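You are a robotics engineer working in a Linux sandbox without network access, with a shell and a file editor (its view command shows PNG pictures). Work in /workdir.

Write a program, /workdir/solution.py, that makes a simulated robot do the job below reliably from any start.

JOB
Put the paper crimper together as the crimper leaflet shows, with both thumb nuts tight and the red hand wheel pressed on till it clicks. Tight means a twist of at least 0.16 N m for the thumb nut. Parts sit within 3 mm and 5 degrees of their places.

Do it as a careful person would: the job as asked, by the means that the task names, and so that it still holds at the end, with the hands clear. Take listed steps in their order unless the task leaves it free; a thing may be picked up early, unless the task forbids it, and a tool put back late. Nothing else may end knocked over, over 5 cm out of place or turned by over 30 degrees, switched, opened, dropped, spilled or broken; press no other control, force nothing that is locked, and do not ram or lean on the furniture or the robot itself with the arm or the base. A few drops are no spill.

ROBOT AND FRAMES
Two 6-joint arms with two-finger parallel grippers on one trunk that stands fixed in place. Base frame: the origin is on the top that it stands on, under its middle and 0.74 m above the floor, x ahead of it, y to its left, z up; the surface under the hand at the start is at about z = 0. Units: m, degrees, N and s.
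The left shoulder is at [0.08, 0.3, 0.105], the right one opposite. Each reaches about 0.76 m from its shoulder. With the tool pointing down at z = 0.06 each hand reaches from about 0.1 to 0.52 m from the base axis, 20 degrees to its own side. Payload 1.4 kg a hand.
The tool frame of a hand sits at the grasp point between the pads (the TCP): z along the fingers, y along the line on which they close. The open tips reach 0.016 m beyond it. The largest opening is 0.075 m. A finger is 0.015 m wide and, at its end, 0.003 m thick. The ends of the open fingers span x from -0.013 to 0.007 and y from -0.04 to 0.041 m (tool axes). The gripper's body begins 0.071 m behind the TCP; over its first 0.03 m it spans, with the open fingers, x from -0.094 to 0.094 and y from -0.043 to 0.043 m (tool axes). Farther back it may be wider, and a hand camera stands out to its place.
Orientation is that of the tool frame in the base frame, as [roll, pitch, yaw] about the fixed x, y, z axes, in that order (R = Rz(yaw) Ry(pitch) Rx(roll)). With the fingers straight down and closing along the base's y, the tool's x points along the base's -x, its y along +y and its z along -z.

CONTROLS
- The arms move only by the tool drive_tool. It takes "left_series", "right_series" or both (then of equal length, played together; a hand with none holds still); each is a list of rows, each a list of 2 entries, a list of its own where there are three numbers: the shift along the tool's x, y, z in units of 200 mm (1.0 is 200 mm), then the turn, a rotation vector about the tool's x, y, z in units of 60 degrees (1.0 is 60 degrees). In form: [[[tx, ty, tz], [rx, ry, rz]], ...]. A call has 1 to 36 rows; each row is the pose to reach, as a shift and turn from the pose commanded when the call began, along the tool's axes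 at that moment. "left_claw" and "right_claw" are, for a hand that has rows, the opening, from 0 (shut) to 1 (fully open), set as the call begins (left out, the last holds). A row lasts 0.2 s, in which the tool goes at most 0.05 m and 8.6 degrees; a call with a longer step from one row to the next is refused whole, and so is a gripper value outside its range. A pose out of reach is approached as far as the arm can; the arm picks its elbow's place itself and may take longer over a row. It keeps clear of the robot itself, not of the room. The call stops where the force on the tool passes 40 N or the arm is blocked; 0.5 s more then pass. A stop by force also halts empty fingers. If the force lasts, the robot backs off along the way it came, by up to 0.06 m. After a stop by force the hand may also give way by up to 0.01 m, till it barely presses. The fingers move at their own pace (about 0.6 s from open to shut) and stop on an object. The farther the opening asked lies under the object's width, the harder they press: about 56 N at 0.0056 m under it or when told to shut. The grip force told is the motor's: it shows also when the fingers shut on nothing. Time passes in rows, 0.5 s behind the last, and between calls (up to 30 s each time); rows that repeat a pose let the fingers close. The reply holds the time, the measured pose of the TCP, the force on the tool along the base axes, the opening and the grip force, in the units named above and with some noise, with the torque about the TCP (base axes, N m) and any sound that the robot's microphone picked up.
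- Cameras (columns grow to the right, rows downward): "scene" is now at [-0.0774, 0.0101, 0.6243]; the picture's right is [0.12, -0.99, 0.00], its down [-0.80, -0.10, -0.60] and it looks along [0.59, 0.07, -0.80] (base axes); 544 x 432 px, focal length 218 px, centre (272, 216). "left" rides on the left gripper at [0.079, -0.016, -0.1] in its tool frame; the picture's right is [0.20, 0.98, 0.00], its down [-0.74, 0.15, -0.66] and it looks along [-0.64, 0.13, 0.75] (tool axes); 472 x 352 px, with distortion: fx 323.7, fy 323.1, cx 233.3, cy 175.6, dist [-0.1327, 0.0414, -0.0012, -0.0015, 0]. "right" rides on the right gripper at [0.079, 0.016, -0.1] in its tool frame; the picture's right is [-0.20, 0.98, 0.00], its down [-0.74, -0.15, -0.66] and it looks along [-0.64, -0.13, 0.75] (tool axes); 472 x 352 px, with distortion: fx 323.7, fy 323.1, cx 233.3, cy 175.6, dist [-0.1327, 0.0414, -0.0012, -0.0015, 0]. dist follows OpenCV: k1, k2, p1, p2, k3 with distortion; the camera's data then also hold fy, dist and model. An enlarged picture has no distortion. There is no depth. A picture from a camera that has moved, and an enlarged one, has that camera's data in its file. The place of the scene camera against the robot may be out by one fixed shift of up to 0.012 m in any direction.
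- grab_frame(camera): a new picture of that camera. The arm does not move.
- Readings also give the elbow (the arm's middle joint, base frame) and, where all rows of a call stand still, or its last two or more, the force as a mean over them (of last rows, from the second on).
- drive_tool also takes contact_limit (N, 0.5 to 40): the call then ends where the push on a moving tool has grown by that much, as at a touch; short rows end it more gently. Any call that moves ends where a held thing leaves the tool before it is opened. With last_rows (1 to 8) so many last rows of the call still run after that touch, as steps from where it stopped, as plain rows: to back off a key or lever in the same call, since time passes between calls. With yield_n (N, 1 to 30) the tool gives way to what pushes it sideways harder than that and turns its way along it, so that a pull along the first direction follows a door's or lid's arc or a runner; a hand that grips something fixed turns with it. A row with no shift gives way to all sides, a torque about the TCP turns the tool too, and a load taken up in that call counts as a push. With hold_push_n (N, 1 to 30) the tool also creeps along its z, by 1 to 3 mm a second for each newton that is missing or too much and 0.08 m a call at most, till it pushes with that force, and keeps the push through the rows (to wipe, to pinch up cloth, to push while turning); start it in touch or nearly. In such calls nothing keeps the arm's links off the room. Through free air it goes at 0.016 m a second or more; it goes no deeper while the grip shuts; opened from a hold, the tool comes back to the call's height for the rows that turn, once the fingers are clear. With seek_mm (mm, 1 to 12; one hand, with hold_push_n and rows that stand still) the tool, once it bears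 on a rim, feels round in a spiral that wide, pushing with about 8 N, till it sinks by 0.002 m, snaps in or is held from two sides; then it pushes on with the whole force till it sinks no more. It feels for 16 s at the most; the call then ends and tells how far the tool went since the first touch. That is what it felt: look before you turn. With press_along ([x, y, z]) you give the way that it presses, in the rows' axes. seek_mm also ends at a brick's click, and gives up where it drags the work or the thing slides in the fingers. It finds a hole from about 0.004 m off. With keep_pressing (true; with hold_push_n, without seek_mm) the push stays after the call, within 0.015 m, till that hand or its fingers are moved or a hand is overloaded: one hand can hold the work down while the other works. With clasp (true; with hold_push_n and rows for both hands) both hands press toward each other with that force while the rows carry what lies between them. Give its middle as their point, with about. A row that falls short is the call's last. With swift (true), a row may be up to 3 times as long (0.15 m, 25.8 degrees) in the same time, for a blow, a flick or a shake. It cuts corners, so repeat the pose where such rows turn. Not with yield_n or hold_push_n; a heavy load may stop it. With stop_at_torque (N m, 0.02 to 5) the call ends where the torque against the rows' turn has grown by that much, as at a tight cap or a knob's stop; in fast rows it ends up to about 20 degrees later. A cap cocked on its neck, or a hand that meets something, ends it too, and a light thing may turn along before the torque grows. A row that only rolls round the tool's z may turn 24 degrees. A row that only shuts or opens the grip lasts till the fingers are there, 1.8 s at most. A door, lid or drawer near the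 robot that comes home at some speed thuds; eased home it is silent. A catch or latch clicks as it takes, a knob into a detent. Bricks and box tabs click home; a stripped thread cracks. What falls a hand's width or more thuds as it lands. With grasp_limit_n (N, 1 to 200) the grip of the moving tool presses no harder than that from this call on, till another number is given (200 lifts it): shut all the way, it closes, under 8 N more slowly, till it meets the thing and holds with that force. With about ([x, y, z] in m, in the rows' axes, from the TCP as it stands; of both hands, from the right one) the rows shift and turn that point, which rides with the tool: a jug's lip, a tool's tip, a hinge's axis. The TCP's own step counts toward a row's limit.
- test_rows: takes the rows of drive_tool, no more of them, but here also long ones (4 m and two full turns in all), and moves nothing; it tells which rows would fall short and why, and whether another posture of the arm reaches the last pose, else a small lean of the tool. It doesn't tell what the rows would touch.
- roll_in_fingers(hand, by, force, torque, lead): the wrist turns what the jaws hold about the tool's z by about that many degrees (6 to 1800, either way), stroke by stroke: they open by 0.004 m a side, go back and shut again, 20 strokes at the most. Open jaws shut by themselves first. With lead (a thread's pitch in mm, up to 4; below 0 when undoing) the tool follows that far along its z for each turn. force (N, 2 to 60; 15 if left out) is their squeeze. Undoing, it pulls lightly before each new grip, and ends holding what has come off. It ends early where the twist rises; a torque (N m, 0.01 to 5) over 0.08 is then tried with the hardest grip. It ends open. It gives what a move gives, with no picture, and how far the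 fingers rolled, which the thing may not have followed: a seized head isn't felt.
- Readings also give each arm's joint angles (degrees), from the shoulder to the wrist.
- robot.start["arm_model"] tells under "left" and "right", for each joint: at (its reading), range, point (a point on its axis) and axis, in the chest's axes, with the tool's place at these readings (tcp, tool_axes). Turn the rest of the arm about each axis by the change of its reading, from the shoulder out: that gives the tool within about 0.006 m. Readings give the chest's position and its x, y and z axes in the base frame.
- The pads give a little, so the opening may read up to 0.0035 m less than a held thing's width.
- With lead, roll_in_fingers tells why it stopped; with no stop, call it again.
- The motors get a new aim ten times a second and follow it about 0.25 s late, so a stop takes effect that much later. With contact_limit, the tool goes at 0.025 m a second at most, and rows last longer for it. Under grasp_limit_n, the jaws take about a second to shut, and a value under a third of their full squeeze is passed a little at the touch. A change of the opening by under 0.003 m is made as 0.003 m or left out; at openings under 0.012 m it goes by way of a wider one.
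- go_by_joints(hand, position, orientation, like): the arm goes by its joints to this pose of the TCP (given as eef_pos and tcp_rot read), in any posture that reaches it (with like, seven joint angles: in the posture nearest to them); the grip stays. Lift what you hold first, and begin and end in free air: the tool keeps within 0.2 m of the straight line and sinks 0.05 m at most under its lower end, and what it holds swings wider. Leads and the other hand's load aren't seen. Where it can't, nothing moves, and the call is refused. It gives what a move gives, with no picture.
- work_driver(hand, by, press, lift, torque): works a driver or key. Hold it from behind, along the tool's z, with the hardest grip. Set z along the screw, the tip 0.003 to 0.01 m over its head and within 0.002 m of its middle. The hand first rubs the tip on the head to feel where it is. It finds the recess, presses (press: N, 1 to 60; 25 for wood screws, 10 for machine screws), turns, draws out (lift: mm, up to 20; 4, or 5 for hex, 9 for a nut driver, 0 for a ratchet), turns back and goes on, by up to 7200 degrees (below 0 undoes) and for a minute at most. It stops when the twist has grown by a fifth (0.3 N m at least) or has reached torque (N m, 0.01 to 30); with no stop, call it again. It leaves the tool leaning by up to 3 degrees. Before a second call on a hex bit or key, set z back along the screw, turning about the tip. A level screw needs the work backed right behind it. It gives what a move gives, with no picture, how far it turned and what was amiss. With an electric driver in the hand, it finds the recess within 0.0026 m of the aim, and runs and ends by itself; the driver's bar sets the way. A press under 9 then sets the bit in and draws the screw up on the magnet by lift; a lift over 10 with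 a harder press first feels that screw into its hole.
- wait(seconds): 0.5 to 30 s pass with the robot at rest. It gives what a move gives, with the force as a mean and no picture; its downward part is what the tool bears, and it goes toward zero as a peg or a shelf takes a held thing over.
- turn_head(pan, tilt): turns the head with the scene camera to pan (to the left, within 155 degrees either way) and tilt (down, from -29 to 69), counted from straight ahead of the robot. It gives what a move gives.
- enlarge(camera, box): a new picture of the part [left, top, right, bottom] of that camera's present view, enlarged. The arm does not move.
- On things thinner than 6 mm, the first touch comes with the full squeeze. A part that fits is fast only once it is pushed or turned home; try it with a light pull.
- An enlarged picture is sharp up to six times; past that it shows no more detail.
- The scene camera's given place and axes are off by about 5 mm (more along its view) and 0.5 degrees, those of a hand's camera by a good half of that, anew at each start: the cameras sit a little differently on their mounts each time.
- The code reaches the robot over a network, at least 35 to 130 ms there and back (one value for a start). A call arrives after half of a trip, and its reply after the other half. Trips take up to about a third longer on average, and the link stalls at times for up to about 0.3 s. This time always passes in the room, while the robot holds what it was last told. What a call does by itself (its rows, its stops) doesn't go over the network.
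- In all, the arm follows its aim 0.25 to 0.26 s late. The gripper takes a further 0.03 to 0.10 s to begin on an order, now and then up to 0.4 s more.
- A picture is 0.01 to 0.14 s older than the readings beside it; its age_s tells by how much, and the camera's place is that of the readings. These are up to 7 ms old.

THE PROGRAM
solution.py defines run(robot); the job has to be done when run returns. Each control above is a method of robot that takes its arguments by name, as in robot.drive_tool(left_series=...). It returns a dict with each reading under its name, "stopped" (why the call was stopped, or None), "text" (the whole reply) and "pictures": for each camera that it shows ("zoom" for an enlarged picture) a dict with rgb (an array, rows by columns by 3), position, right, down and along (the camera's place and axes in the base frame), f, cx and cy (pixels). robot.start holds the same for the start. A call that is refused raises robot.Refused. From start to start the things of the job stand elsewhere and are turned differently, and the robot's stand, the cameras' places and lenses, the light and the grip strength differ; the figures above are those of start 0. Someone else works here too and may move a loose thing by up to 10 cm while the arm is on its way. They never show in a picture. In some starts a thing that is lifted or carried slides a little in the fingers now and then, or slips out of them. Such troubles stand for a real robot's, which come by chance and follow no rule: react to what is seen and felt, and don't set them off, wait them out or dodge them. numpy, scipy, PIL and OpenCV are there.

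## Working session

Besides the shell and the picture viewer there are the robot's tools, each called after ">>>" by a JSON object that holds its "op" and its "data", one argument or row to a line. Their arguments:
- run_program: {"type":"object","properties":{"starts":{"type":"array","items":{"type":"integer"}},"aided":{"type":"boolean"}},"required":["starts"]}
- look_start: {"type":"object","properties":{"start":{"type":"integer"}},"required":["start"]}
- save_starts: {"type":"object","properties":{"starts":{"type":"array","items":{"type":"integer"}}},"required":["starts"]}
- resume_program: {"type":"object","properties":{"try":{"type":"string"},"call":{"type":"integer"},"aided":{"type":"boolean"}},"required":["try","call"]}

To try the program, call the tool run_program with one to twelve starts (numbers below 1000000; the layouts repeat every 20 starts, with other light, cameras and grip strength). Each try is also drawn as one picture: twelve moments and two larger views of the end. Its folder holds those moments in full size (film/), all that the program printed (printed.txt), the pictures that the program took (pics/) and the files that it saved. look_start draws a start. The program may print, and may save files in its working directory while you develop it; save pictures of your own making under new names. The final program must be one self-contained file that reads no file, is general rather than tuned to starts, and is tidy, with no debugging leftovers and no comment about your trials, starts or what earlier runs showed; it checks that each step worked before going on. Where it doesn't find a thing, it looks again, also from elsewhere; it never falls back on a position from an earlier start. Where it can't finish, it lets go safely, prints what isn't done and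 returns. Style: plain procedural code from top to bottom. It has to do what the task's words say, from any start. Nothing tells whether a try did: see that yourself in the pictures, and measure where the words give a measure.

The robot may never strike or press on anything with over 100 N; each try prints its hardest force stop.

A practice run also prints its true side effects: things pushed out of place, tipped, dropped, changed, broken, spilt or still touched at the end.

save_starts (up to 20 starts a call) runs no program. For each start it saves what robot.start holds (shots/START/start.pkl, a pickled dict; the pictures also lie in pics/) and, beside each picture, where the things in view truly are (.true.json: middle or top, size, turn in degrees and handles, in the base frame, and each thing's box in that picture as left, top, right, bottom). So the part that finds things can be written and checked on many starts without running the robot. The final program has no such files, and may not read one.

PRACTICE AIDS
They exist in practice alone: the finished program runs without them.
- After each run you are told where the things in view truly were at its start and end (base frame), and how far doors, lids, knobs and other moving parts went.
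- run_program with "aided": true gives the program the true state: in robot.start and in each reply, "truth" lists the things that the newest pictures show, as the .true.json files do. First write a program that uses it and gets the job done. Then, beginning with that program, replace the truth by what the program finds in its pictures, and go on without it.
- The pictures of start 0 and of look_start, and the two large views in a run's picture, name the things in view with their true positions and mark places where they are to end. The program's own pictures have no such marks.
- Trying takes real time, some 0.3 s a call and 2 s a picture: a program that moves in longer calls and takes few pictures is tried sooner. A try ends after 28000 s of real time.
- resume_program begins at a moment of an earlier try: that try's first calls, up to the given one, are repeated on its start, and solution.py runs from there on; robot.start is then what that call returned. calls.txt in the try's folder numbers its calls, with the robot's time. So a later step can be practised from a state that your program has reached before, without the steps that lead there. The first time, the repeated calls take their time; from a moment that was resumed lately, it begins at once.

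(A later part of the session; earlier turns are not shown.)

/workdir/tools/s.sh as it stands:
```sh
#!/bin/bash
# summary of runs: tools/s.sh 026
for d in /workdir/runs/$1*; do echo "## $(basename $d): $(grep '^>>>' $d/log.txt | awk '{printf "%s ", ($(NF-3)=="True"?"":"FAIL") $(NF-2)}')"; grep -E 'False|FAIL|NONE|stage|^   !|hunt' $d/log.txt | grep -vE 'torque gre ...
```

```bash
cd /workdir; tools/s.sh 026
```

```text
## 026_start0: c152 c204 c245 c297 c339 c439 FAILc773 
> check_seat c94 False cpu1
   ! 532 drive_tool stopped in row 35 (right hand): the held thing left the tool; the commanded pose is now the measured one []
> screw c532 False cpu4
   ! 640 drive_tool stopped in row 17 (right hand): the held thing left the tool; the commanded pose is now the measured one []
> screw c640 False cpu0
> choose c646 right thumb nut stage[-50 148 17 0 -0 -11] right c6.4 w26 -75/10>60/10 op 16 16 from [53 -95 17 0 -0 -11] cpu26
 L88 c650 thumb FAIL sup 0.00/108 0.00/108 0.97/29 0.93/236 dT [0.0 0.0 0.0 0.0 0.0 0.0] dP [0.0 0.0 0.0 0.0 0.0 0.0] at [53.2 -94.5 16.5 0.0 -0.0 -11
> take c656 False cpu3
> choose c659 right thumb nut stage[-50 148 17 0 -0 -11] right c6.4 w26 -75/10>60/10 op 16 16 from [53 -95 17 0 -0 -11] cpu33
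 L90 c663 thumb FAIL sup 0.00/108 0.00/108 0.92/25 0.69/213 dT [0.0 0.0 0.0 0.0 0.0 0.0] dP [0.0 0.0 0.0 0.0 0.0 0.0] at [53.1 -94.6 16.5 0.0 -0.0 -11
> take c670 False cpu3
> choose c672 right thumb nut stage[-50 148 18 9 8 78] right c9.1 w26 -33/-31>-0/49 op 16 16 from [-212 -251 13 86 36 35] cpu26
## 026_start1: c282 c955 c994 c1081 c1142 c1232 FAILc1491 
> check_seat c129 False cpu1
> check_seat c191 False cpu1
> check_seat c235 False cpu1
> check_seat c346 False cpu1
> insert c887 False cpu45
> choose c996 right pressure block stage[-11 200 30 0 -0 0] right c10.9 w14 47/17>-0/55 op 11 16 from [6 -115 28 -16 36 45] cpu12
> search c1035 thumb nut False [46 -152 24 78 -54 -54] cpu2
> search c1038 thumb nut False [46 -152 24 78 -55 -55] cpu2
 L173 c1316 thumb FAIL sup 0.26/109 0.42/109 0.98/82 0.85/256 dT [0.0 0.0 0.0 0.0 0.0 0.0] dP [0.0 0.0 0.0 0.0 0.0 0.0] at [-17.0 -55.0 117.0 -0.0 -0.
 L174 c1320 thumb FAIL sup 0.27/108 0.45/108 0.98/104 0.86/234 dT [0.0 0.0 0.0 0.0 0.0 0.0] dP [0.0 0.0 0.0 0.0 0.0 0.0] at [-17.0 -55.0 117.0 -0.0 -0
> check_seat c1320 False cpu2
> choose c1325 right thumb nut stage[-11 140 23 0 -127 -127] left c11.8 w26 -81/20>-90/20 op 16 16 from [128 268 31 10 -122 -122] cpu75
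## 026_start12: c86 c175 FAILc277 
> search c20 thumb nut False [-47 270 23 1 -127 -127] cpu1
> hunt c39 None cpu2
> choose c177 left pressure block stage[-11 200 31 11 0 0] left c12.0 w46 -173/-25>-90/54 op 16 16 from [-121 -113 7 73 -64 -64] cpu10
   ! 194 drive_tool stopped in row 10 (left hand): the held thing left the tool; the commanded pose is now the measured one []
> take c194 False cpu2
> search c200 hand wheel False [127 192 30 0 -0 23] cpu2
> search c200 pressure block False [-121 -112 44 -63 -74 73] cpu0
> choose c200 left pressure block stage[-10 200 17 29 111 111] left c18.6 w46 5/15>-120/15 op 16 16 from [-133 36 7 72 -66 -66] cpu16
 L24 c205 press FAIL sup 0.06/230 0.04/230 0.05/132 0.73/423 dT [0.0 0.0 0.0 0.0 0.0 0.0] dP [0.0 0.0 0.0 0.0 0.0 0.0] at [-132.6 35.9 7.3 71.5 -65.7 
> take c211 False cpu4
> choose c214 left pressure block stage[-131 120 21 9 9 90] right c13.2 w46 6/45>180/-34 op 16 16 from [-175 93 7 72 -65 -65] cpu9
   ! 248 drive_tool None ['heard: thud']
## 026_start4: c197 FAILc1675 
> check_seat c92 False cpu1
> check_seat c242 False cpu1
> insert c781 False cpu43
> check_seat c846 False cpu1
> insert c1389 False cpu42
 L158 c1398 idler FAIL sup 0.28/141 0.30/141 0.46/105 0.40/807 dT [0.0 0.0 0.0 0.0 0.0 0.0] dP [0.0 0.0 0.0 0.0 0.0 0.0] at [-171.9 161.0 29.1 -0.1 0.
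 L180 c1564 idler FAIL sup 0.66/128 0.64/133 0.49/114 0.21/311 dT [0.0 0.0 0.0 0.0 0.0 0.0] dP [0.0 0.0 0.0 0.0 0.0 0.0] at [18.7 17.0 111.3 -19.7 -9.
   ! 1569 drive_tool stopped in row 13 (left hand): the force on the tool passed its limit at 48 N (the readings are from after the stop); the command
   ! 1570 drive_tool stopped in row 4 (left hand): the force on the tool passed its limit at 59 N (the readings are from after the stop); the commande
   ! 1571 drive_tool stopped in row 5 (left hand): the force on the tool passed its limit at 42 N (the readings are from after the stop); the commande
   ! 1572 drive_tool stopped in row 6 (left hand): the force on the tool passed its limit at 45 N (the readings are from after the stop); the commande
   ! 1573 drive_tool stopped in row 7 (left hand): the force on the tool passed its limit at 40 N (the readings are from after the stop); the commande
```

```bash
cd /workdir; ls; wc -l src/*.py
```

```text
__pycache__
exp
mk.sh
pics
runs
shots
solution.py
src
start0
tools
view
   81 src/10_geom.py
  165 src/20_shapes.py
   63 src/25_parts.py
  190 src/30_see.py
   62 src/40_kin.py
  192 src/50_arm.py
   97 src/55_look.py
  132 src/60_find.py
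  202 src/65_plan.py
  219 src/70_handle.py
  103 src/75_fasten.py
  124 src/80_job.py
 1630 total
```

```bash
cd /workdir; cat src/00* src/10_geom.py src/20_shapes.py src/25_parts.py 2>/dev/null
```

```text
from types import SimpleNamespace as Record

import cv2
import numpy as np
from scipy.spatial import ConvexHull
from scipy.spatial.transform import Rotation

MM = 0.001
DEG = np.pi / 180
X, Y, Z = np.eye(3)


# ---------------------------------------------------------------- poses, as 4 x 4 matrices

def pose(place=(0, 0, 0), axes=np.eye(3)):
    T = np.eye(4)
    T[:3, :3], T[:3, 3] = axes, place
    return T


def unit(v):
    return np.asarray(v, float) / np.maximum(np.linalg.norm(v, axis=-1, keepdims=True), 1e-12)


def spin(vector):
    return cv2.Rodrigues(np.asarray(vector, float))[0]


def turn(axis, degrees):
    return spin(degrees * DEG * unit(axis))


def rotvec(axes):
    return Rotation.from_matrix(axes).as_rotvec()


def angle(a, b):
    return np.arccos(np.clip(unit(a) @ unit(b), -1, 1)) / DEG


def inverse(T):
    return pose(-T[:3, :3].T @ T[:3, 3], T[:3, :3].T)


def carry(T, points):
    return np.asarray(points) @ T[:3, :3].T + T[:3, 3]


def shifted(T, by):
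    return pose(T[:3, 3] + by, T[:3, :3])


def gap(A, B):
    """Shift and turn, along the outer frame's axes, that lead from pose A to pose B."""
    return np.r_[B[:3, 3] - A[:3, 3], rotvec(B[:3, :3] @ A[:3, :3].T)]


def stepped(T, step):
    return pose(T[:3, 3] + step[:3], spin(step[3:]) @ T[:3, :3])


def own_gap(A, B):
    """The same, along A's own axes."""
    return gap(np.eye(4), inverse(A) @ B)


def own_step(T, step):
    return T @ pose(step[:3], spin(step[3:]))


def frame(T, parent=None):
    """A pose that pictures can correct, possibly riding on another one."""
    return Record(pose=T, parent=parent)


def world(node):
    return node.pose if node.parent is None else world(node.parent) @ node.pose


def rides_on(node, other):
    return node is not None and (node is other or rides_on(node.parent, other))


# ---------------------------------------------------------------- shapes made of convex solids (sizes in mm)

TEAL, GREEN, WARM, PALE, BRASS, RED, DARK = range(7)


def ring(radius, x=0.0, y=0.0, sides=32):
    a = np.arange(sides) * 2 * np.pi / sides
    return np.c_[x + radius * np.cos(a), y + radius * np.sin(a)]


def prism(outline, low, high):
    return np.array([[x, y, z] for z in (low, high) for x, y in outline]) * MM


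def box(x0, x1, y0, y1, low, high):
    return prism([(x0, y0), (x1, y0), (x1, y1), (x0, y1)], low, high)


def axle(radius, y0, y1):
    return prism(ring(radius), y0, y1)[:, [0, 2, 1]]


def hole(radius, x, y, z):
    """Edge points of a hole's rim in a level face at height z, which looks away from z = 0."""
    out = np.c_[ring(1, sides=24), np.zeros(24)]
    normal = np.sign(z) * Z - 0.02 * out
    return np.c_[(np.array([x, y, z]) + radius * out) * MM, np.cross(Z, out), normal, normal, -out]


def lobed(y):
    """Edge points of the hand wheel's wavy rim at y."""
    a = np.arange(128) * 2 * np.pi / 128
    places = (19.5 - 0.8 * np.cos(16 * a))[:, None] * np.c_[np.cos(a), 0 * a, np.sin(a)] + y * Y
    along = unit(np.roll(places, -1, 0) - np.roll(places, 1, 0))
    face, side = np.tile(np.sign(y) * Y, (128, 1)), np.cross(Y, along)
    return np.c_[places * MM, along, face, side, unit(face + side)]


def edges_of(corners, spacing):
    """Points on a solid's edges: place, direction, the two faces' normals and the way out."""
    hull, rows = ConvexHull(corners), []
    for i, (face, others) in enumerate(zip(hull.simplices, hull.neighbors)):
        for k, j in enumerate(others):
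            n1, n2 = hull.equations[i, :3], hull.equations[j, :3]
            if j > i and n1 @ n2 < 0.9999:
                a, b = corners[np.delete(face, k)]
                count = max(1, int(np.linalg.norm(b - a) / spacing))
                places = a + np.outer(np.arange(count) + 0.5, b - a) / count
                rows.append(np.c_[places, np.tile(np.r_[unit(b - a), n1, n2, unit(n1 + n2)], (count, 1))])
    return np.vstack(rows)


def shape(tint, solids, spacing, holes=(), sheen=0.0, graze=0.0):
    """The solids' planes, bounding balls and free edge points.

    Sheen is how readily it mirrors other colours; graze is the sine of the angle below which its faces mirror alone.
    """
    planes = [np.unique(ConvexHull(s).equations.round(8), axis=0) for s in solids]
    edges = list(holes)
    for i, solid in enumerate(solids):
        e = edges_of(solid, spacing * MM)
        for p in planes[:i] + planes[i + 1:]:
            e = e[(e[:, :3] @ p[:, :3].T + p[:, 3]).max(1) > 1e-5]
        edges.append(e)
    balls = [(s.mean(0), np.linalg.norm(s - s.mean(0), axis=1).max()) for s in solids]
    edges, corners = np.vstack(edges), np.vstack(solids)
    probes = np.vstack([corners, edges[:, :3]])
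    probes = probes[np.unique((probes / (3 * MM)).round(), axis=0, return_index=True)[1]]
    return Record(tint=tint, sheen=sheen, graze=graze, planes=planes, balls=balls, edges=edges, corners=corners, probes=probes)


def hidden(points, eye, things):
    """Which of the points the things hide from the eye."""
    out = np.zeros(len(points), bool)
    for form, node in things:
        T = world(node)
        start, rays = carry(inverse(T), eye), (points - eye) @ T[:3, :3]
        ways = unit(rays)
        for p, (middle, radius) in zip(form.planes, form.balls):
            near = ((middle - start) ** 2).sum() - (ways @ (middle - start)) ** 2 < radius ** 2
            if near.any():
                height, rate = p[:, :3] @ start + p[:, 3] + 1e-4, rays[near] @ p[:, :3].T
                t = -height / np.where(np.abs(rate) < 1e-12, 1e-12, rate)
                enter, leave = np.where(rate < 0, t, 0).max(1), np.where(rate >= 0, t, 1).min(1)
                out[near] |= np.maximum(enter, 0) < np.minimum(leave, 1)
    return out


def depth_outside(points, things):
    """How far each point lies outside the nearest solid; below zero inside."""
    out = np.full(len(points), 1.0)
    for form, node in things:
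        local = carry(inverse(world(node)), points)
        for p, (middle, radius) in zip(form.planes, form.balls):
            near = ((local - middle) ** 2).sum(1) < (radius + 0.03) ** 2
            if near.any():
                out[near] = np.minimum(out[near], (local[near] @ p[:, :3].T + p[:, 3]).max(1))
    return out


def distance(movers, things):
    """The least gap between two sets of things."""
    points = [np.vstack([carry(world(node), form.probes) for form, node in group]) for group in (movers, things)]
    return min(depth_outside(points[0], things).min(), depth_outside(points[1], movers).min())


# ---------------------------------------------------------------- the crimper, about the stand's middle on the table

SIDES = (1, -1)
MAT_TOP, POST_TOP, STUD_TOP = 10, 93, 117.7
STAND = shape(TEAL, [box(-40, 40, -85, 85, MAT_TOP, 22)]
              + [box(x0, x1, 55 * s - 7, 55 * s + 7, 22, top) for s in SIDES
                 for x0, x1, top in ((-23, -5.5, POST_TOP), (-5.5, 5.5, 40), (5.5, 23, POST_TOP))], 2.5)
STUDS = shape(WARM, [prism(ring(3, 17 * s, 55 * s, 16), POST_TOP, STUD_TOP) for s in SIDES], 2)
MAT = shape(GREEN, [box(-93, 156.5, -285, 285, MAT_TOP - 0.5, MAT_TOP)], 8)
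RAILS = shape(WARM, [box(-93, 156.5, 273.8 * s, 285 * s, MAT_TOP, 27) for s in SIDES], 10)
PEGS = shape(WARM, [box(x - 7, x + 7, y - 6, y + 6, MAT_TOP, 26.5) for x in (-50, -22) for y in (-146, -212)], 4)
RISERS = shape(WARM, [box(38, 78, y - 5, y + 5, MAT_TOP, 20) for y in (-146, -226)], 4)
CHOCKS = shape(WARM, [box(x + 13 * a - 3, x + 13 * a + 3, y + 36 * b - 4, y + 36 * b + 4, MAT_TOP, 15)
                      for x, y in ((22, 196), (-40, 200)) for a in SIDES for b in SIDES]
               + [box(x - 3, x + 3, 178, 194, MAT_TOP, 16) for x in (83, 115)], 10)
BOARD = shape(WARM, [box(-93, 156.5, -285, 285, 0, MAT_TOP - 0.5)], 100)
TABLE = shape(WARM, [box(-600, 600, -900, 900, -30, 0)], 1000)
LEAFLET = shape(PALE, [np.array([(x, y, z) for x, z in ((170, 0), (310, 265), (370, 0)) for y in (-300, 300)]) * MM], 30)

ROLLER = [axle(13.3, -47, 47), axle(5, 47, 61)]
IDLER = shape(PALE, ROLLER + [axle(5, -61, -47)], 2, sheen=0.4)
DRIVER = shape(PALE, ROLLER + [axle(5, -63, -47), axle(8, -67, -63), axle(3.8, -81, -67)], 2, sheen=0.4)
BLOCK = shape(BRASS, [box(-23, 23, -7, 7, -5, 5), box(-5, 5, -6, 6, -20, -5)], 1.2,
              [hole(3.5, x, 0, z) for x in (-17, 17) for z in (-5, 5)], sheen=0.2, graze=0.33)
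PLATE = shape(PALE, [prism(np.vstack([ring(4, 21 * a, 62 * b, 16) for a in SIDES for b in SIDES]), -3, 3)], 2,
              [hole(3.5, 17 * s, 55 * s, z) for s in SIDES for z in (-3, 3)])
NUT = shape(DARK, [prism(ring(12.8, sides=48), -4, 7), prism(ring(6), -7, -4)], 1.5, [hole(3.2, 0, 0, 7)])
WHEEL = shape(RED, [np.vstack([lobed(y)[4::8, :3] for y in (-10, 10)])], 1.5, graze=0.33)
WHEEL.edges = np.vstack([WHEEL.edges[np.abs(WHEEL.edges[:, 4]) > 0.9], lobed(-10), lobed(10)])
BORE = Record(**dict(vars(WHEEL), edges=hole(4, 0, 0, 10).reshape(-1, 5, 3)[..., [0, 2, 1]].reshape(-1, 15)))


# ---------------------------------------------------------------- the hand, about the TCP

def finger(side):
    """One finger beside its pad's plane, from cross sections: z, x of back and front, inner y, outer y of both."""
    cuts = [(16, -5.8, 5.1, 0, 2.9, 2.9), (3.8, -17, 5.3, 0, 5.1, 0.5), (-9.7, -28.3, 5.1, 0.6, 7.3, 1),
            (-55.4, -69.9, 5.7, 3.6, 25.9, 15)]
    layers = [[(front, inner, z), (front, a, z), (back, inner, z), (back, b, z)] for z, back, front, inner, a, b in cuts]
    return shape(DARK, [np.array(low + high) * [1, side, 1] * MM for low, high in zip(layers, layers[1:])], 1.5)


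def knuckle(side):
    wedge = [(x, y * side, z) for x, z in ((6, -55), (-50, -36), (-94, -53), (-94, -80), (6, -80))
             for y in (2, 27 if z < -50 else 14)]
    return shape(DARK, [np.array(wedge) * MM], 8)


FINGERS = [finger(s) for s in SIDES]
KNUCKLES = [knuckle(s) for s in SIDES]
PALMS = {s: shape(DARK, [box(-94, 6, -45, 45, -101, -69), prism(ring(33, -44, 0, 8), -205, -101),
                         prism([(-15, -3 * s - 8), (-15, -3 * s + 8), (66, -16 * s - 8), (66, -16 * s + 8)], -117, -103)], 10)
         for s in SIDES}
LENS = shape(DARK, [box(-14, 14, -14, 14, -26, 1.5)], 8)
TRUNK = shape(DARK, [prism(ring(50, sides=8), 0, 40), prism(ring(28, sides=8), 40, 600)]
              + [prism(ring(60, 60, 300 * s, 8), 0, 150) for s in SIDES], 30)
LINK = shape(DARK, [prism(ring(50, sides=8), -45, 305)], 100)


# ---------------------------------------------------------------- the parts and the leaflet's steps

def hand_axes(heading, pitch):
    """Fingers down and the camera looking toward the heading; pitch leans the fingers that way."""
    return turn(Z, heading) @ turn(Y, 180 - pitch)


def grips(heading, width, reaches, floor, cost=0.0):
    """Tool poses on a part: the tips reach past its middle, but not below the floor (mm)."""
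    out = []
    for pitch in range(-140, 141, 5):
        axes = hand_axes(heading, pitch)
        for k, reach in enumerate(reaches):
            tip = reach * axes[:, 2]
            tip[2] = max(tip[2], floor + 5.5 * abs(np.sin(pitch * DEG)))
            out.append(Record(pose=pose((tip - 16 * axes[:, 2]) * MM, axes), width=width * MM, cost=cost + k))
    return out


def make_part(name, form, holds, rests=(), twins=(), round_about=np.zeros(3)):
    """Rests are the further ways in which it can lie, first on its side; twins are the turns that leave it the same."""
    node = frame(np.eye(4))
    return Record(name=name, form=form, frame=node, thing=(form, node), grips=holds, round_about=round_about,
                  rests=[np.eye(3), *rests], twins=[pose(axes=R) for R in (np.eye(3), *twins)],
                  radius=np.linalg.norm(form.corners, axis=1).max(), known=False, placed=False)


def make_parts():
    half_turn, over = [turn(Z, 180)], [turn(X, 90), turn(X, 180)]
    lobes, knurls = [turn(Y, 22.5 * k) for k in range(1, 16)], [turn(Z, 15 * k) for k in range(1, 24)]
    roller = grips(90, 27, (8, 4), -8) + grips(-90, 27, (8, 4), -8)
    block = grips(0, 14, (5, 2), -4.2) + grips(90, 46, (5, 3, 1), -4.2, cost=2)
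    wheel = grips(90, 39, (8, 5), -8) + grips(-90, 39, (8, 5), -8)
    return ([make_part("driving roller", DRIVER, roller, round_about=Y),
             make_part("idler roller", IDLER, roller, twins=half_turn, round_about=Y),
             make_part("bridge plate", PLATE, grips(90, 50, (6, 1.5), -6), twins=half_turn),
             make_part("hand wheel", WHEEL, wheel, [turn(X, -90), turn(X, 90), turn(Y, 11)], lobes, Y)]
            + [make_part("pressure block", BLOCK, block, over + [turn(Y, 38)], half_turn) for _ in SIDES]
            + [make_part("thumb nut", NUT, grips(0, 26, (4, 2), -4), over, knurls, Z) for _ in SIDES])


def step_of(label, name, seat, key, entry, pitches, shift, tilt, stop=0, way=-Z):
    """A part goes along the way to its seat. Over the last mm, the entry, it fits closely, first at the key point.

    It slides as far as the stop; the rest takes a thread or a press. The pitches are the hand's least, best and
    greatest one there; shift and tilt tell how well the part must be in line.
    """
    return Record(label=label, name=name, seat=np.array(seat) * MM, key=np.array(key) * MM, entry=entry * MM, stop=stop * MM, way=way,
                  pitches=pitches, tolerance=spread(shift, tilt), twin=np.eye(4), part=None)


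def make_steps():
    posts, close = [("left", 1), ("right", -1)], (0.35, 0.35, 2)
    return ([step_of(name, name, (0, 0, z), (0, 0, 0), 105.5 - z, (0, 25, 45), (0.9, 0.45, 2), (0.9, 30, 0.8))
             for name, z in (("driving roller", 45.6), ("idler roller", 72.6))]
            + [step_of(side + " pressure block", "pressure block", (0, 55 * s, 98.7), (17 * s, 0, -5), STUD_TOP - 93.7,
                       (-10, 12, 40), close, (2, 1.5, 1.5)) for side, s in posts]
            + [step_of("bridge plate", "bridge plate", (0, 0, 107), (0, 0, -3), STUD_TOP - 104, (0, 20, 45), close, (0.8, 1.5, 0.3))]
            + [step_of(side + " thumb nut", "thumb nut", (17 * s, 55 * s, 117), (0, 0, -7), STUD_TOP - 110,
                       (15, 18, 25), close, (1.5, 1.5, 30), 6) for side, s in posts]
            + [step_of("hand wheel", "hand wheel", (0, -77, 45.6), (0, 10, 0), 14, (35, 55, 65), (0.35, 2, 0.35), (1.2, 30, 1.2), 3, Y)])
```

```bash
cd /workdir; cat src/30_see.py src/40_kin.py
```

```text
# ---------------------------------------------------------------- pictures and fitting shapes to them

CONTRAST = np.array([[0.58, 0.58, 0.58], [1.4, -1.4, 0], [0.8, 0.8, -1.6]], np.float32)


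def ramp(x, low, high):
    return np.clip((x - low) / (high - low), 0, 1)


def camera_pose(picture):
    u, _, v = np.linalg.svd(np.c_[picture["right"], picture["down"], picture["along"]])
    return pose(picture["position"], u @ v)


def make_view(picture, node, mat_colour, robot=()):
    """A picture made ready for fitting; robot lists the robot's own shapes that may stand in its way."""
    rgb = cv2.GaussianBlur(picture["rgb"].astype(np.float32), (0, 0), 0.8)
    logs = np.log(rgb + 6)
    chroma = np.dstack([logs[..., 0] - logs[..., 1], logs[..., 2] - logs[..., 1], logs.mean(2)])
    view = Record(rgb=rgb, chroma=chroma, frame=node, f=picture["f"], size=np.array(rgb.shape[1::-1]), robot=list(robot),
                  centre=np.array([picture["cx"], picture["cy"]], float))
    sort_colours(view, mat_colour)
    return view


def sort_colours(view, mat_colour):
    """Maps of how much each pixel looks like each material, judged against the cutting mat's colour."""
    red, blue, light = np.moveaxis(view.chroma - np.float32(mat_colour), 2, 0)
    warm, teal = ramp(red, 0.07, 0.14), ramp(-red, 0.1, 0.24)
    brass = warm * ramp(-blue - 0.6 * red, 0.1, 0.24)
    crimson = ramp(red + 0.5 * blue, 0.5, 0.68)
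    dark = np.maximum(warm * ramp(-light, 0.15, 0.5), 0.5 * (1 - teal) * ramp(-light, 0.7, 1)) * (1 - brass) * (1 - crimson)
    pale = warm * ramp(blue - 0.3 * red, -0.22, -0.14) * ramp(light, -0.5, -0.2) * (1 - crimson)
    view.tints = [teal, (1 - warm) * (1 - teal), warm, pale, brass, crimson, dark]


def pixels(view, points):
    """Where points, given in the camera's frame, appear."""
    return view.centre + view.f * points[..., :2] / np.maximum(points[..., 2:], 1e-3)


def project(view, points):
    return pixels(view, carry(inverse(world(view.frame)), points))


def in_view(view, uv, margin=0):
    return ((uv > margin) & (uv < view.size - margin)).all(-1)


def sample(image, uv, smooth=cv2.INTER_LINEAR):
    uv = (uv - 0.5).astype(np.float32)
    return cv2.remap(image, uv[..., 0], uv[..., 1], smooth, borderMode=cv2.BORDER_REPLICATE)


def outline(view, thing, others):
    """The thing's visible edge points: in space, in the picture, their outward normals, and which are on its rim."""
    form, node = thing
    camera = world(view.frame)
    T = inverse(camera) @ world(node)
    p = carry(T, form.edges[:, :3])
    along, n1, n2, out = (form.edges[:, k:k + 3] @ T[:3, :3].T for k in (3, 6, 9, 12))
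    facing, bend = -(np.stack([n1, n2]) * unit(p)).sum(2), (n1 * n2).sum(1)
    front1, front2 = facing > 0
    uv = pixels(view, p)
    keep = np.where((bend < 0.9) | (bend > 0.9999), facing.max(0) > form.graze, front1 != front2)
    keep &= (p[:, 2] > 0.02) & in_view(view, uv, 4) & (np.abs((unit(p) * along).sum(1)) < 0.97)
    p, along, out, uv, rim = p[keep], along[keep], out[keep], uv[keep], (front1 != front2)[keep]
    across = unit(np.cross(p, along))
    across *= np.where((across * out).sum(1) < 0, -1, 1)[:, None]
    step = across * p[:, 2:] * 3 / view.f
    eye, others = camera[:3, 3], [other for other in others + view.robot if other[0] is not form or other[1] is not node]
    covered = hidden(carry(camera, np.vstack([p - step, p + step]) * 0.985), eye, others).reshape(2, -1).any(0)
    keep = ~covered & ~hidden(carry(camera, p), eye, [thing])
    rim &= ~hidden(carry(camera, 3 * (p + step)), eye, [thing])
    return Record(view=view, thing=thing, points=p[keep], uv=uv[keep], normal=unit(across[keep, :2]), rim=rim[keep])


def picture_motion(line, nodes):
    """How the outline's points move in the picture as each frame steps along and about its own axes."""
    view, p = line.view, line.points
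    to_camera = inverse(world(view.frame))
    rates = np.zeros((len(p), 3, 6 * len(nodes)))
    for k, node in enumerate(nodes):
        sign = rides_on(line.thing[1], node) - rides_on(view.frame, node)
        T = to_camera @ world(node)
        for i in range(3):
            rates[:, :, 6 * k + i] = sign * T[:3, i]
            rates[:, :, 6 * k + 3 + i] = sign * np.cross(T[:3, i], p - T[:3, 3])
    depth = p[:, 2, None, None]
    return view.f * (rates[:, :2] - p[:, :2, None] / depth * rates[:, 2:]) / depth


def edge_peaks(line, reach):
    """Along each normal, the places of colour steps and how well each suits the thing."""
    s = np.arange(-reach - 3, reach + 3.01, 0.5)
    across = line.uv[:, None] + s[None, :, None] * line.normal[:, None]
    sideways = 1.3 * line.normal[:, None, ::-1] * [1, -1]
    colour = sum(sample(line.view.rgb, across + k * sideways, cv2.INTER_CUBIC) for k in (-1, 0, 1)) / 3
    tint = np.maximum(sample(line.view.tints[line.thing[0].tint], across), line.thing[0].sheen)
    step = np.linalg.norm((colour[:, 6:-4] - colour[:, 4:-6]) @ CONTRAST.T, axis=2)
    a, b, c = step[:, :-2], step[:, 1:-1], step[:, 2:]
    places = s[6:-6] + 0.5 * np.clip(0.5 * (a - c) / np.minimum(a - 2 * b + c, -1e-6), -1, 1)
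    strength = np.minimum(b / (colour[:, 6:-6].mean(2) + 25) / 0.12, 1)
    inside, outside = np.maximum(tint[:, :-12], tint[:, 2:-10]), np.minimum(tint[:, 12:], tint[:, 10:-2])
    worth = ((b >= a) & (b > c)) * strength * inside * (1 - 0.6 * outside * line.rim[:, None])
    best = np.argsort(-worth * (1 - 0.3 * np.abs(places) / reach), axis=1)[:, :4]
    return np.take_along_axis(places, best, 1), np.take_along_axis(worth, best, 1)


def spread(shift, tilt):
    """Standard deviations of a frame along (mm) and about (degrees) its own axes."""
    return np.r_[np.broadcast_to(shift, 3) * MM, np.broadcast_to(tilt, 3) * DEG]


def sliding(shift, yaw):
    """The spread of a thing that stays flat on the table."""
    return spread((shift, shift, 0.01), (0.01, 0.01, yaw))


def rough_fit(views, things, others, free):
    """Random search for the poses of the free frames at which the outlines lie on their materials' borders."""
    nodes, scale = [node for node, _ in free], np.concatenate([sd for _, sd in free])
    random = np.random.default_rng(0)
    mean, cover = np.zeros(len(scale)), np.eye(len(scale))
    lines = [outline(view, thing, others) for view in views for thing in things]
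    probes = []
    for line in lines:
        k = np.flatnonzero(line.rim)
        k = k[::len(k) // 150 + 1]
        if len(k):
            probes.append((line, k, picture_motion(line, nodes)[k] * scale))
    for count in (4000, 1500, 1000, 700, 500, 500) if probes else ():
        tries = random.multivariate_normal(mean, cover, count)
        score = -0.3 * (tries ** 2).sum(1)
        for line, k, rates in probes:
            uv = line.uv[k] + np.einsum("nij,tj->tni", rates, tries)
            width = np.clip(0.4 * uv.std(0).mean(), 2.5, 0.004 * line.view.f / line.points[:, 2].mean() + 2)
            tint = cv2.GaussianBlur(line.view.tints[line.thing[0].tint], (0, 0), width / 2)
            contrast = sample(tint, uv - width * line.normal[k]) - sample(tint, uv + width * line.normal[k])
            score += (contrast * in_view(line.view, uv)).sum(1)
        order = np.argsort(-score)[:60]
        weights = 0.93 ** np.arange(60)
        mean, cover = weights @ tries[order] / weights.sum(), 1.3 * np.cov(tries[order].T, aweights=weights) + 0.1 * cover
    for node, step in zip(nodes, (mean * scale).reshape(-1, 6)):
        node.pose = own_step(node.pose, step)


def fit(views, things, others, free, rough=False, rounds=(9, 5, 3), coarse=None):
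    """Corrects the free frames, given as (frame, spread), till the things' edges lie on those in the views.

    The first round uses the coarse views alone, if any are named. Returns the covariance that is left.
    """
    nodes, stiffness = [node for node, _ in free], 1 / np.concatenate([sd for _, sd in free]) ** 2
    before, normal = [node.pose for node in nodes], np.diag(stiffness)
    if rough:
        rough_fit(views, things, others, free)
    for reach in rounds:
        used = coarse if coarse and reach == rounds[0] else views
        lines = [outline(view, thing, others) for view in used for thing in things]
        lines = [line for line in lines if len(line.uv)]
        if not lines:
            break
        places, worth = (np.vstack(x) for x in zip(*(edge_peaks(line, reach) for line in lines)))
        rates = np.vstack([np.einsum("ni,nij->nj", line.normal, picture_motion(line, nodes)) for line in lines])
        noise = np.concatenate([0.8 + 0.4 * MM * line.view.f / line.points[:, 2] for line in lines])
        moved = np.concatenate([own_gap(T, node.pose) for T, node in zip(before, nodes)])
        step = np.zeros(len(moved))
        for width in np.geomspace(reach / 2, max(reach / 6, 0.8), 7):
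            likely = worth * np.exp(-0.5 * ((places - (rates @ step)[:, None]) / width) ** 2)
            total = likely.sum(1) + 1e-9
            weight = total / (total + 0.3) / noise ** 2
            target = (likely * places).sum(1) / total
            normal = rates.T @ (rates * weight[:, None]) + np.diag(stiffness)
            step = np.linalg.solve(normal, rates.T @ (weight * target) - stiffness * moved)
        for node, part in zip(nodes, step.reshape(-1, 6)):
            node.pose = own_step(node.pose, part)
    return np.linalg.inv(normal)


def support(views, things, others):
    """The share of the things' edges that the views bear out, and the number of edge points in sight."""
    found = []
    for line in (outline(view, thing, others) for view in views for thing in things):
        if len(line.uv):
            slack = 1.2 + 0.5 * MM * line.view.f / line.points[:, 2:]
            places, worth = edge_peaks(line, 5)
            found += list(np.minimum((worth * (np.abs(places) < slack)).max(1) / 0.35, 1))
    return (np.mean(found) if found else 0.0), len(found)


# ---------------------------------------------------------------- the arms' kinematics (angles in radians)

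JOINTS = [0, 1, 3, 4, 5, 6]


def chain_of(start, name):
    model, chest = start["arm_model"][name], pose(start["chest position"], np.transpose(start["chest axes"]))
    at, limits, points, axes = (np.array(model[key], float)[JOINTS] for key in ("at", "range", "point", "axis"))
    u, _, v = np.linalg.svd(np.transpose(model["tool_axes"]))
    points, axes = carry(chest, points), unit(axes @ chest[:3, :3].T)
    wrist = points[5] + axes[5] * (axes[5] @ (points[4] - points[5]))
    return Record(at=at * DEG, limits=limits * DEG, points=points, axes=axes, wrist=wrist, tool=chest @ pose(model["tcp"], u @ v))


def forward(chain, q):
    """The tool's pose and the joints' axes and points at these joint angles."""
    T, axes, points = np.eye(4), [], []
    for axis, point, by in zip(chain.axes, chain.points, q - chain.at):
        axes.append(T[:3, :3] @ axis)
        points.append(carry(T, point))
        R = spin(axis * by)
        T = T @ pose(point - R @ point, R)
    return T @ chain.tool, np.array(axes), np.array(points)


def tool_rates(chain, q):
    """Shift and turn of the tool for a unit turn of each joint."""
    T, axes, points = forward(chain, q)
    return np.vstack([np.cross(axes, T[:3, 3] - points).T, axes.T])


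def swing(axis, a, b):
    return np.arctan2(np.linalg.det([axis, a, b]), a @ b - (a @ axis) * (b @ axis))


def joints_for(chain, T):
    """Joint angles that bring the tool to this pose, elbow up, or None where it is too far."""
    (a1, level, _, _, a5, a6), (p1, p2, p3, p4, _, _) = chain.axes, chain.points
    move = T @ inverse(chain.tool)
    q1 = swing(a1, chain.wrist - p1, carry(move, chain.wrist) - p1)
    back = spin(-q1 * a1)
    move = pose(p1 - back @ p1, back) @ move
    R = move[:3, :3]
    pitch = swing(level, np.cross(level, a6), np.cross(level, R @ a6))
    q5 = swing(a5, a6, spin(-pitch * level) @ R @ a6)
    q6 = swing(a6, a5, spin(-q5 * a5) @ spin(-pitch * level) @ R @ a5)
    reach = carry(move, chain.wrist) - spin(pitch * level) @ (chain.wrist - p4) - p2
    upper, fore = p3 - p2, p4 - p3
    bend = (reach @ reach - upper @ upper - fore @ fore) / (2 * np.linalg.norm(upper) * np.linalg.norm(fore))
    if abs(bend) > 1:
        return None
    q3 = np.arccos(bend) - swing(level, upper, fore)
    q2 = swing(level, upper + spin(q3 * level) @ fore, reach)
    middle = chain.limits.mean(1)
    return (chain.at + [q1, q2, q3, pitch - q2 - q3, q5, q6] - middle + np.pi) % (2 * np.pi) - np.pi + middle


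def leeway(chain, q):
    """Degrees to the nearest joint limit."""
    return -90 if q is None else min((q - chain.limits[:, 0]).min(), (chain.limits[:, 1] - q).min()) / DEG
```

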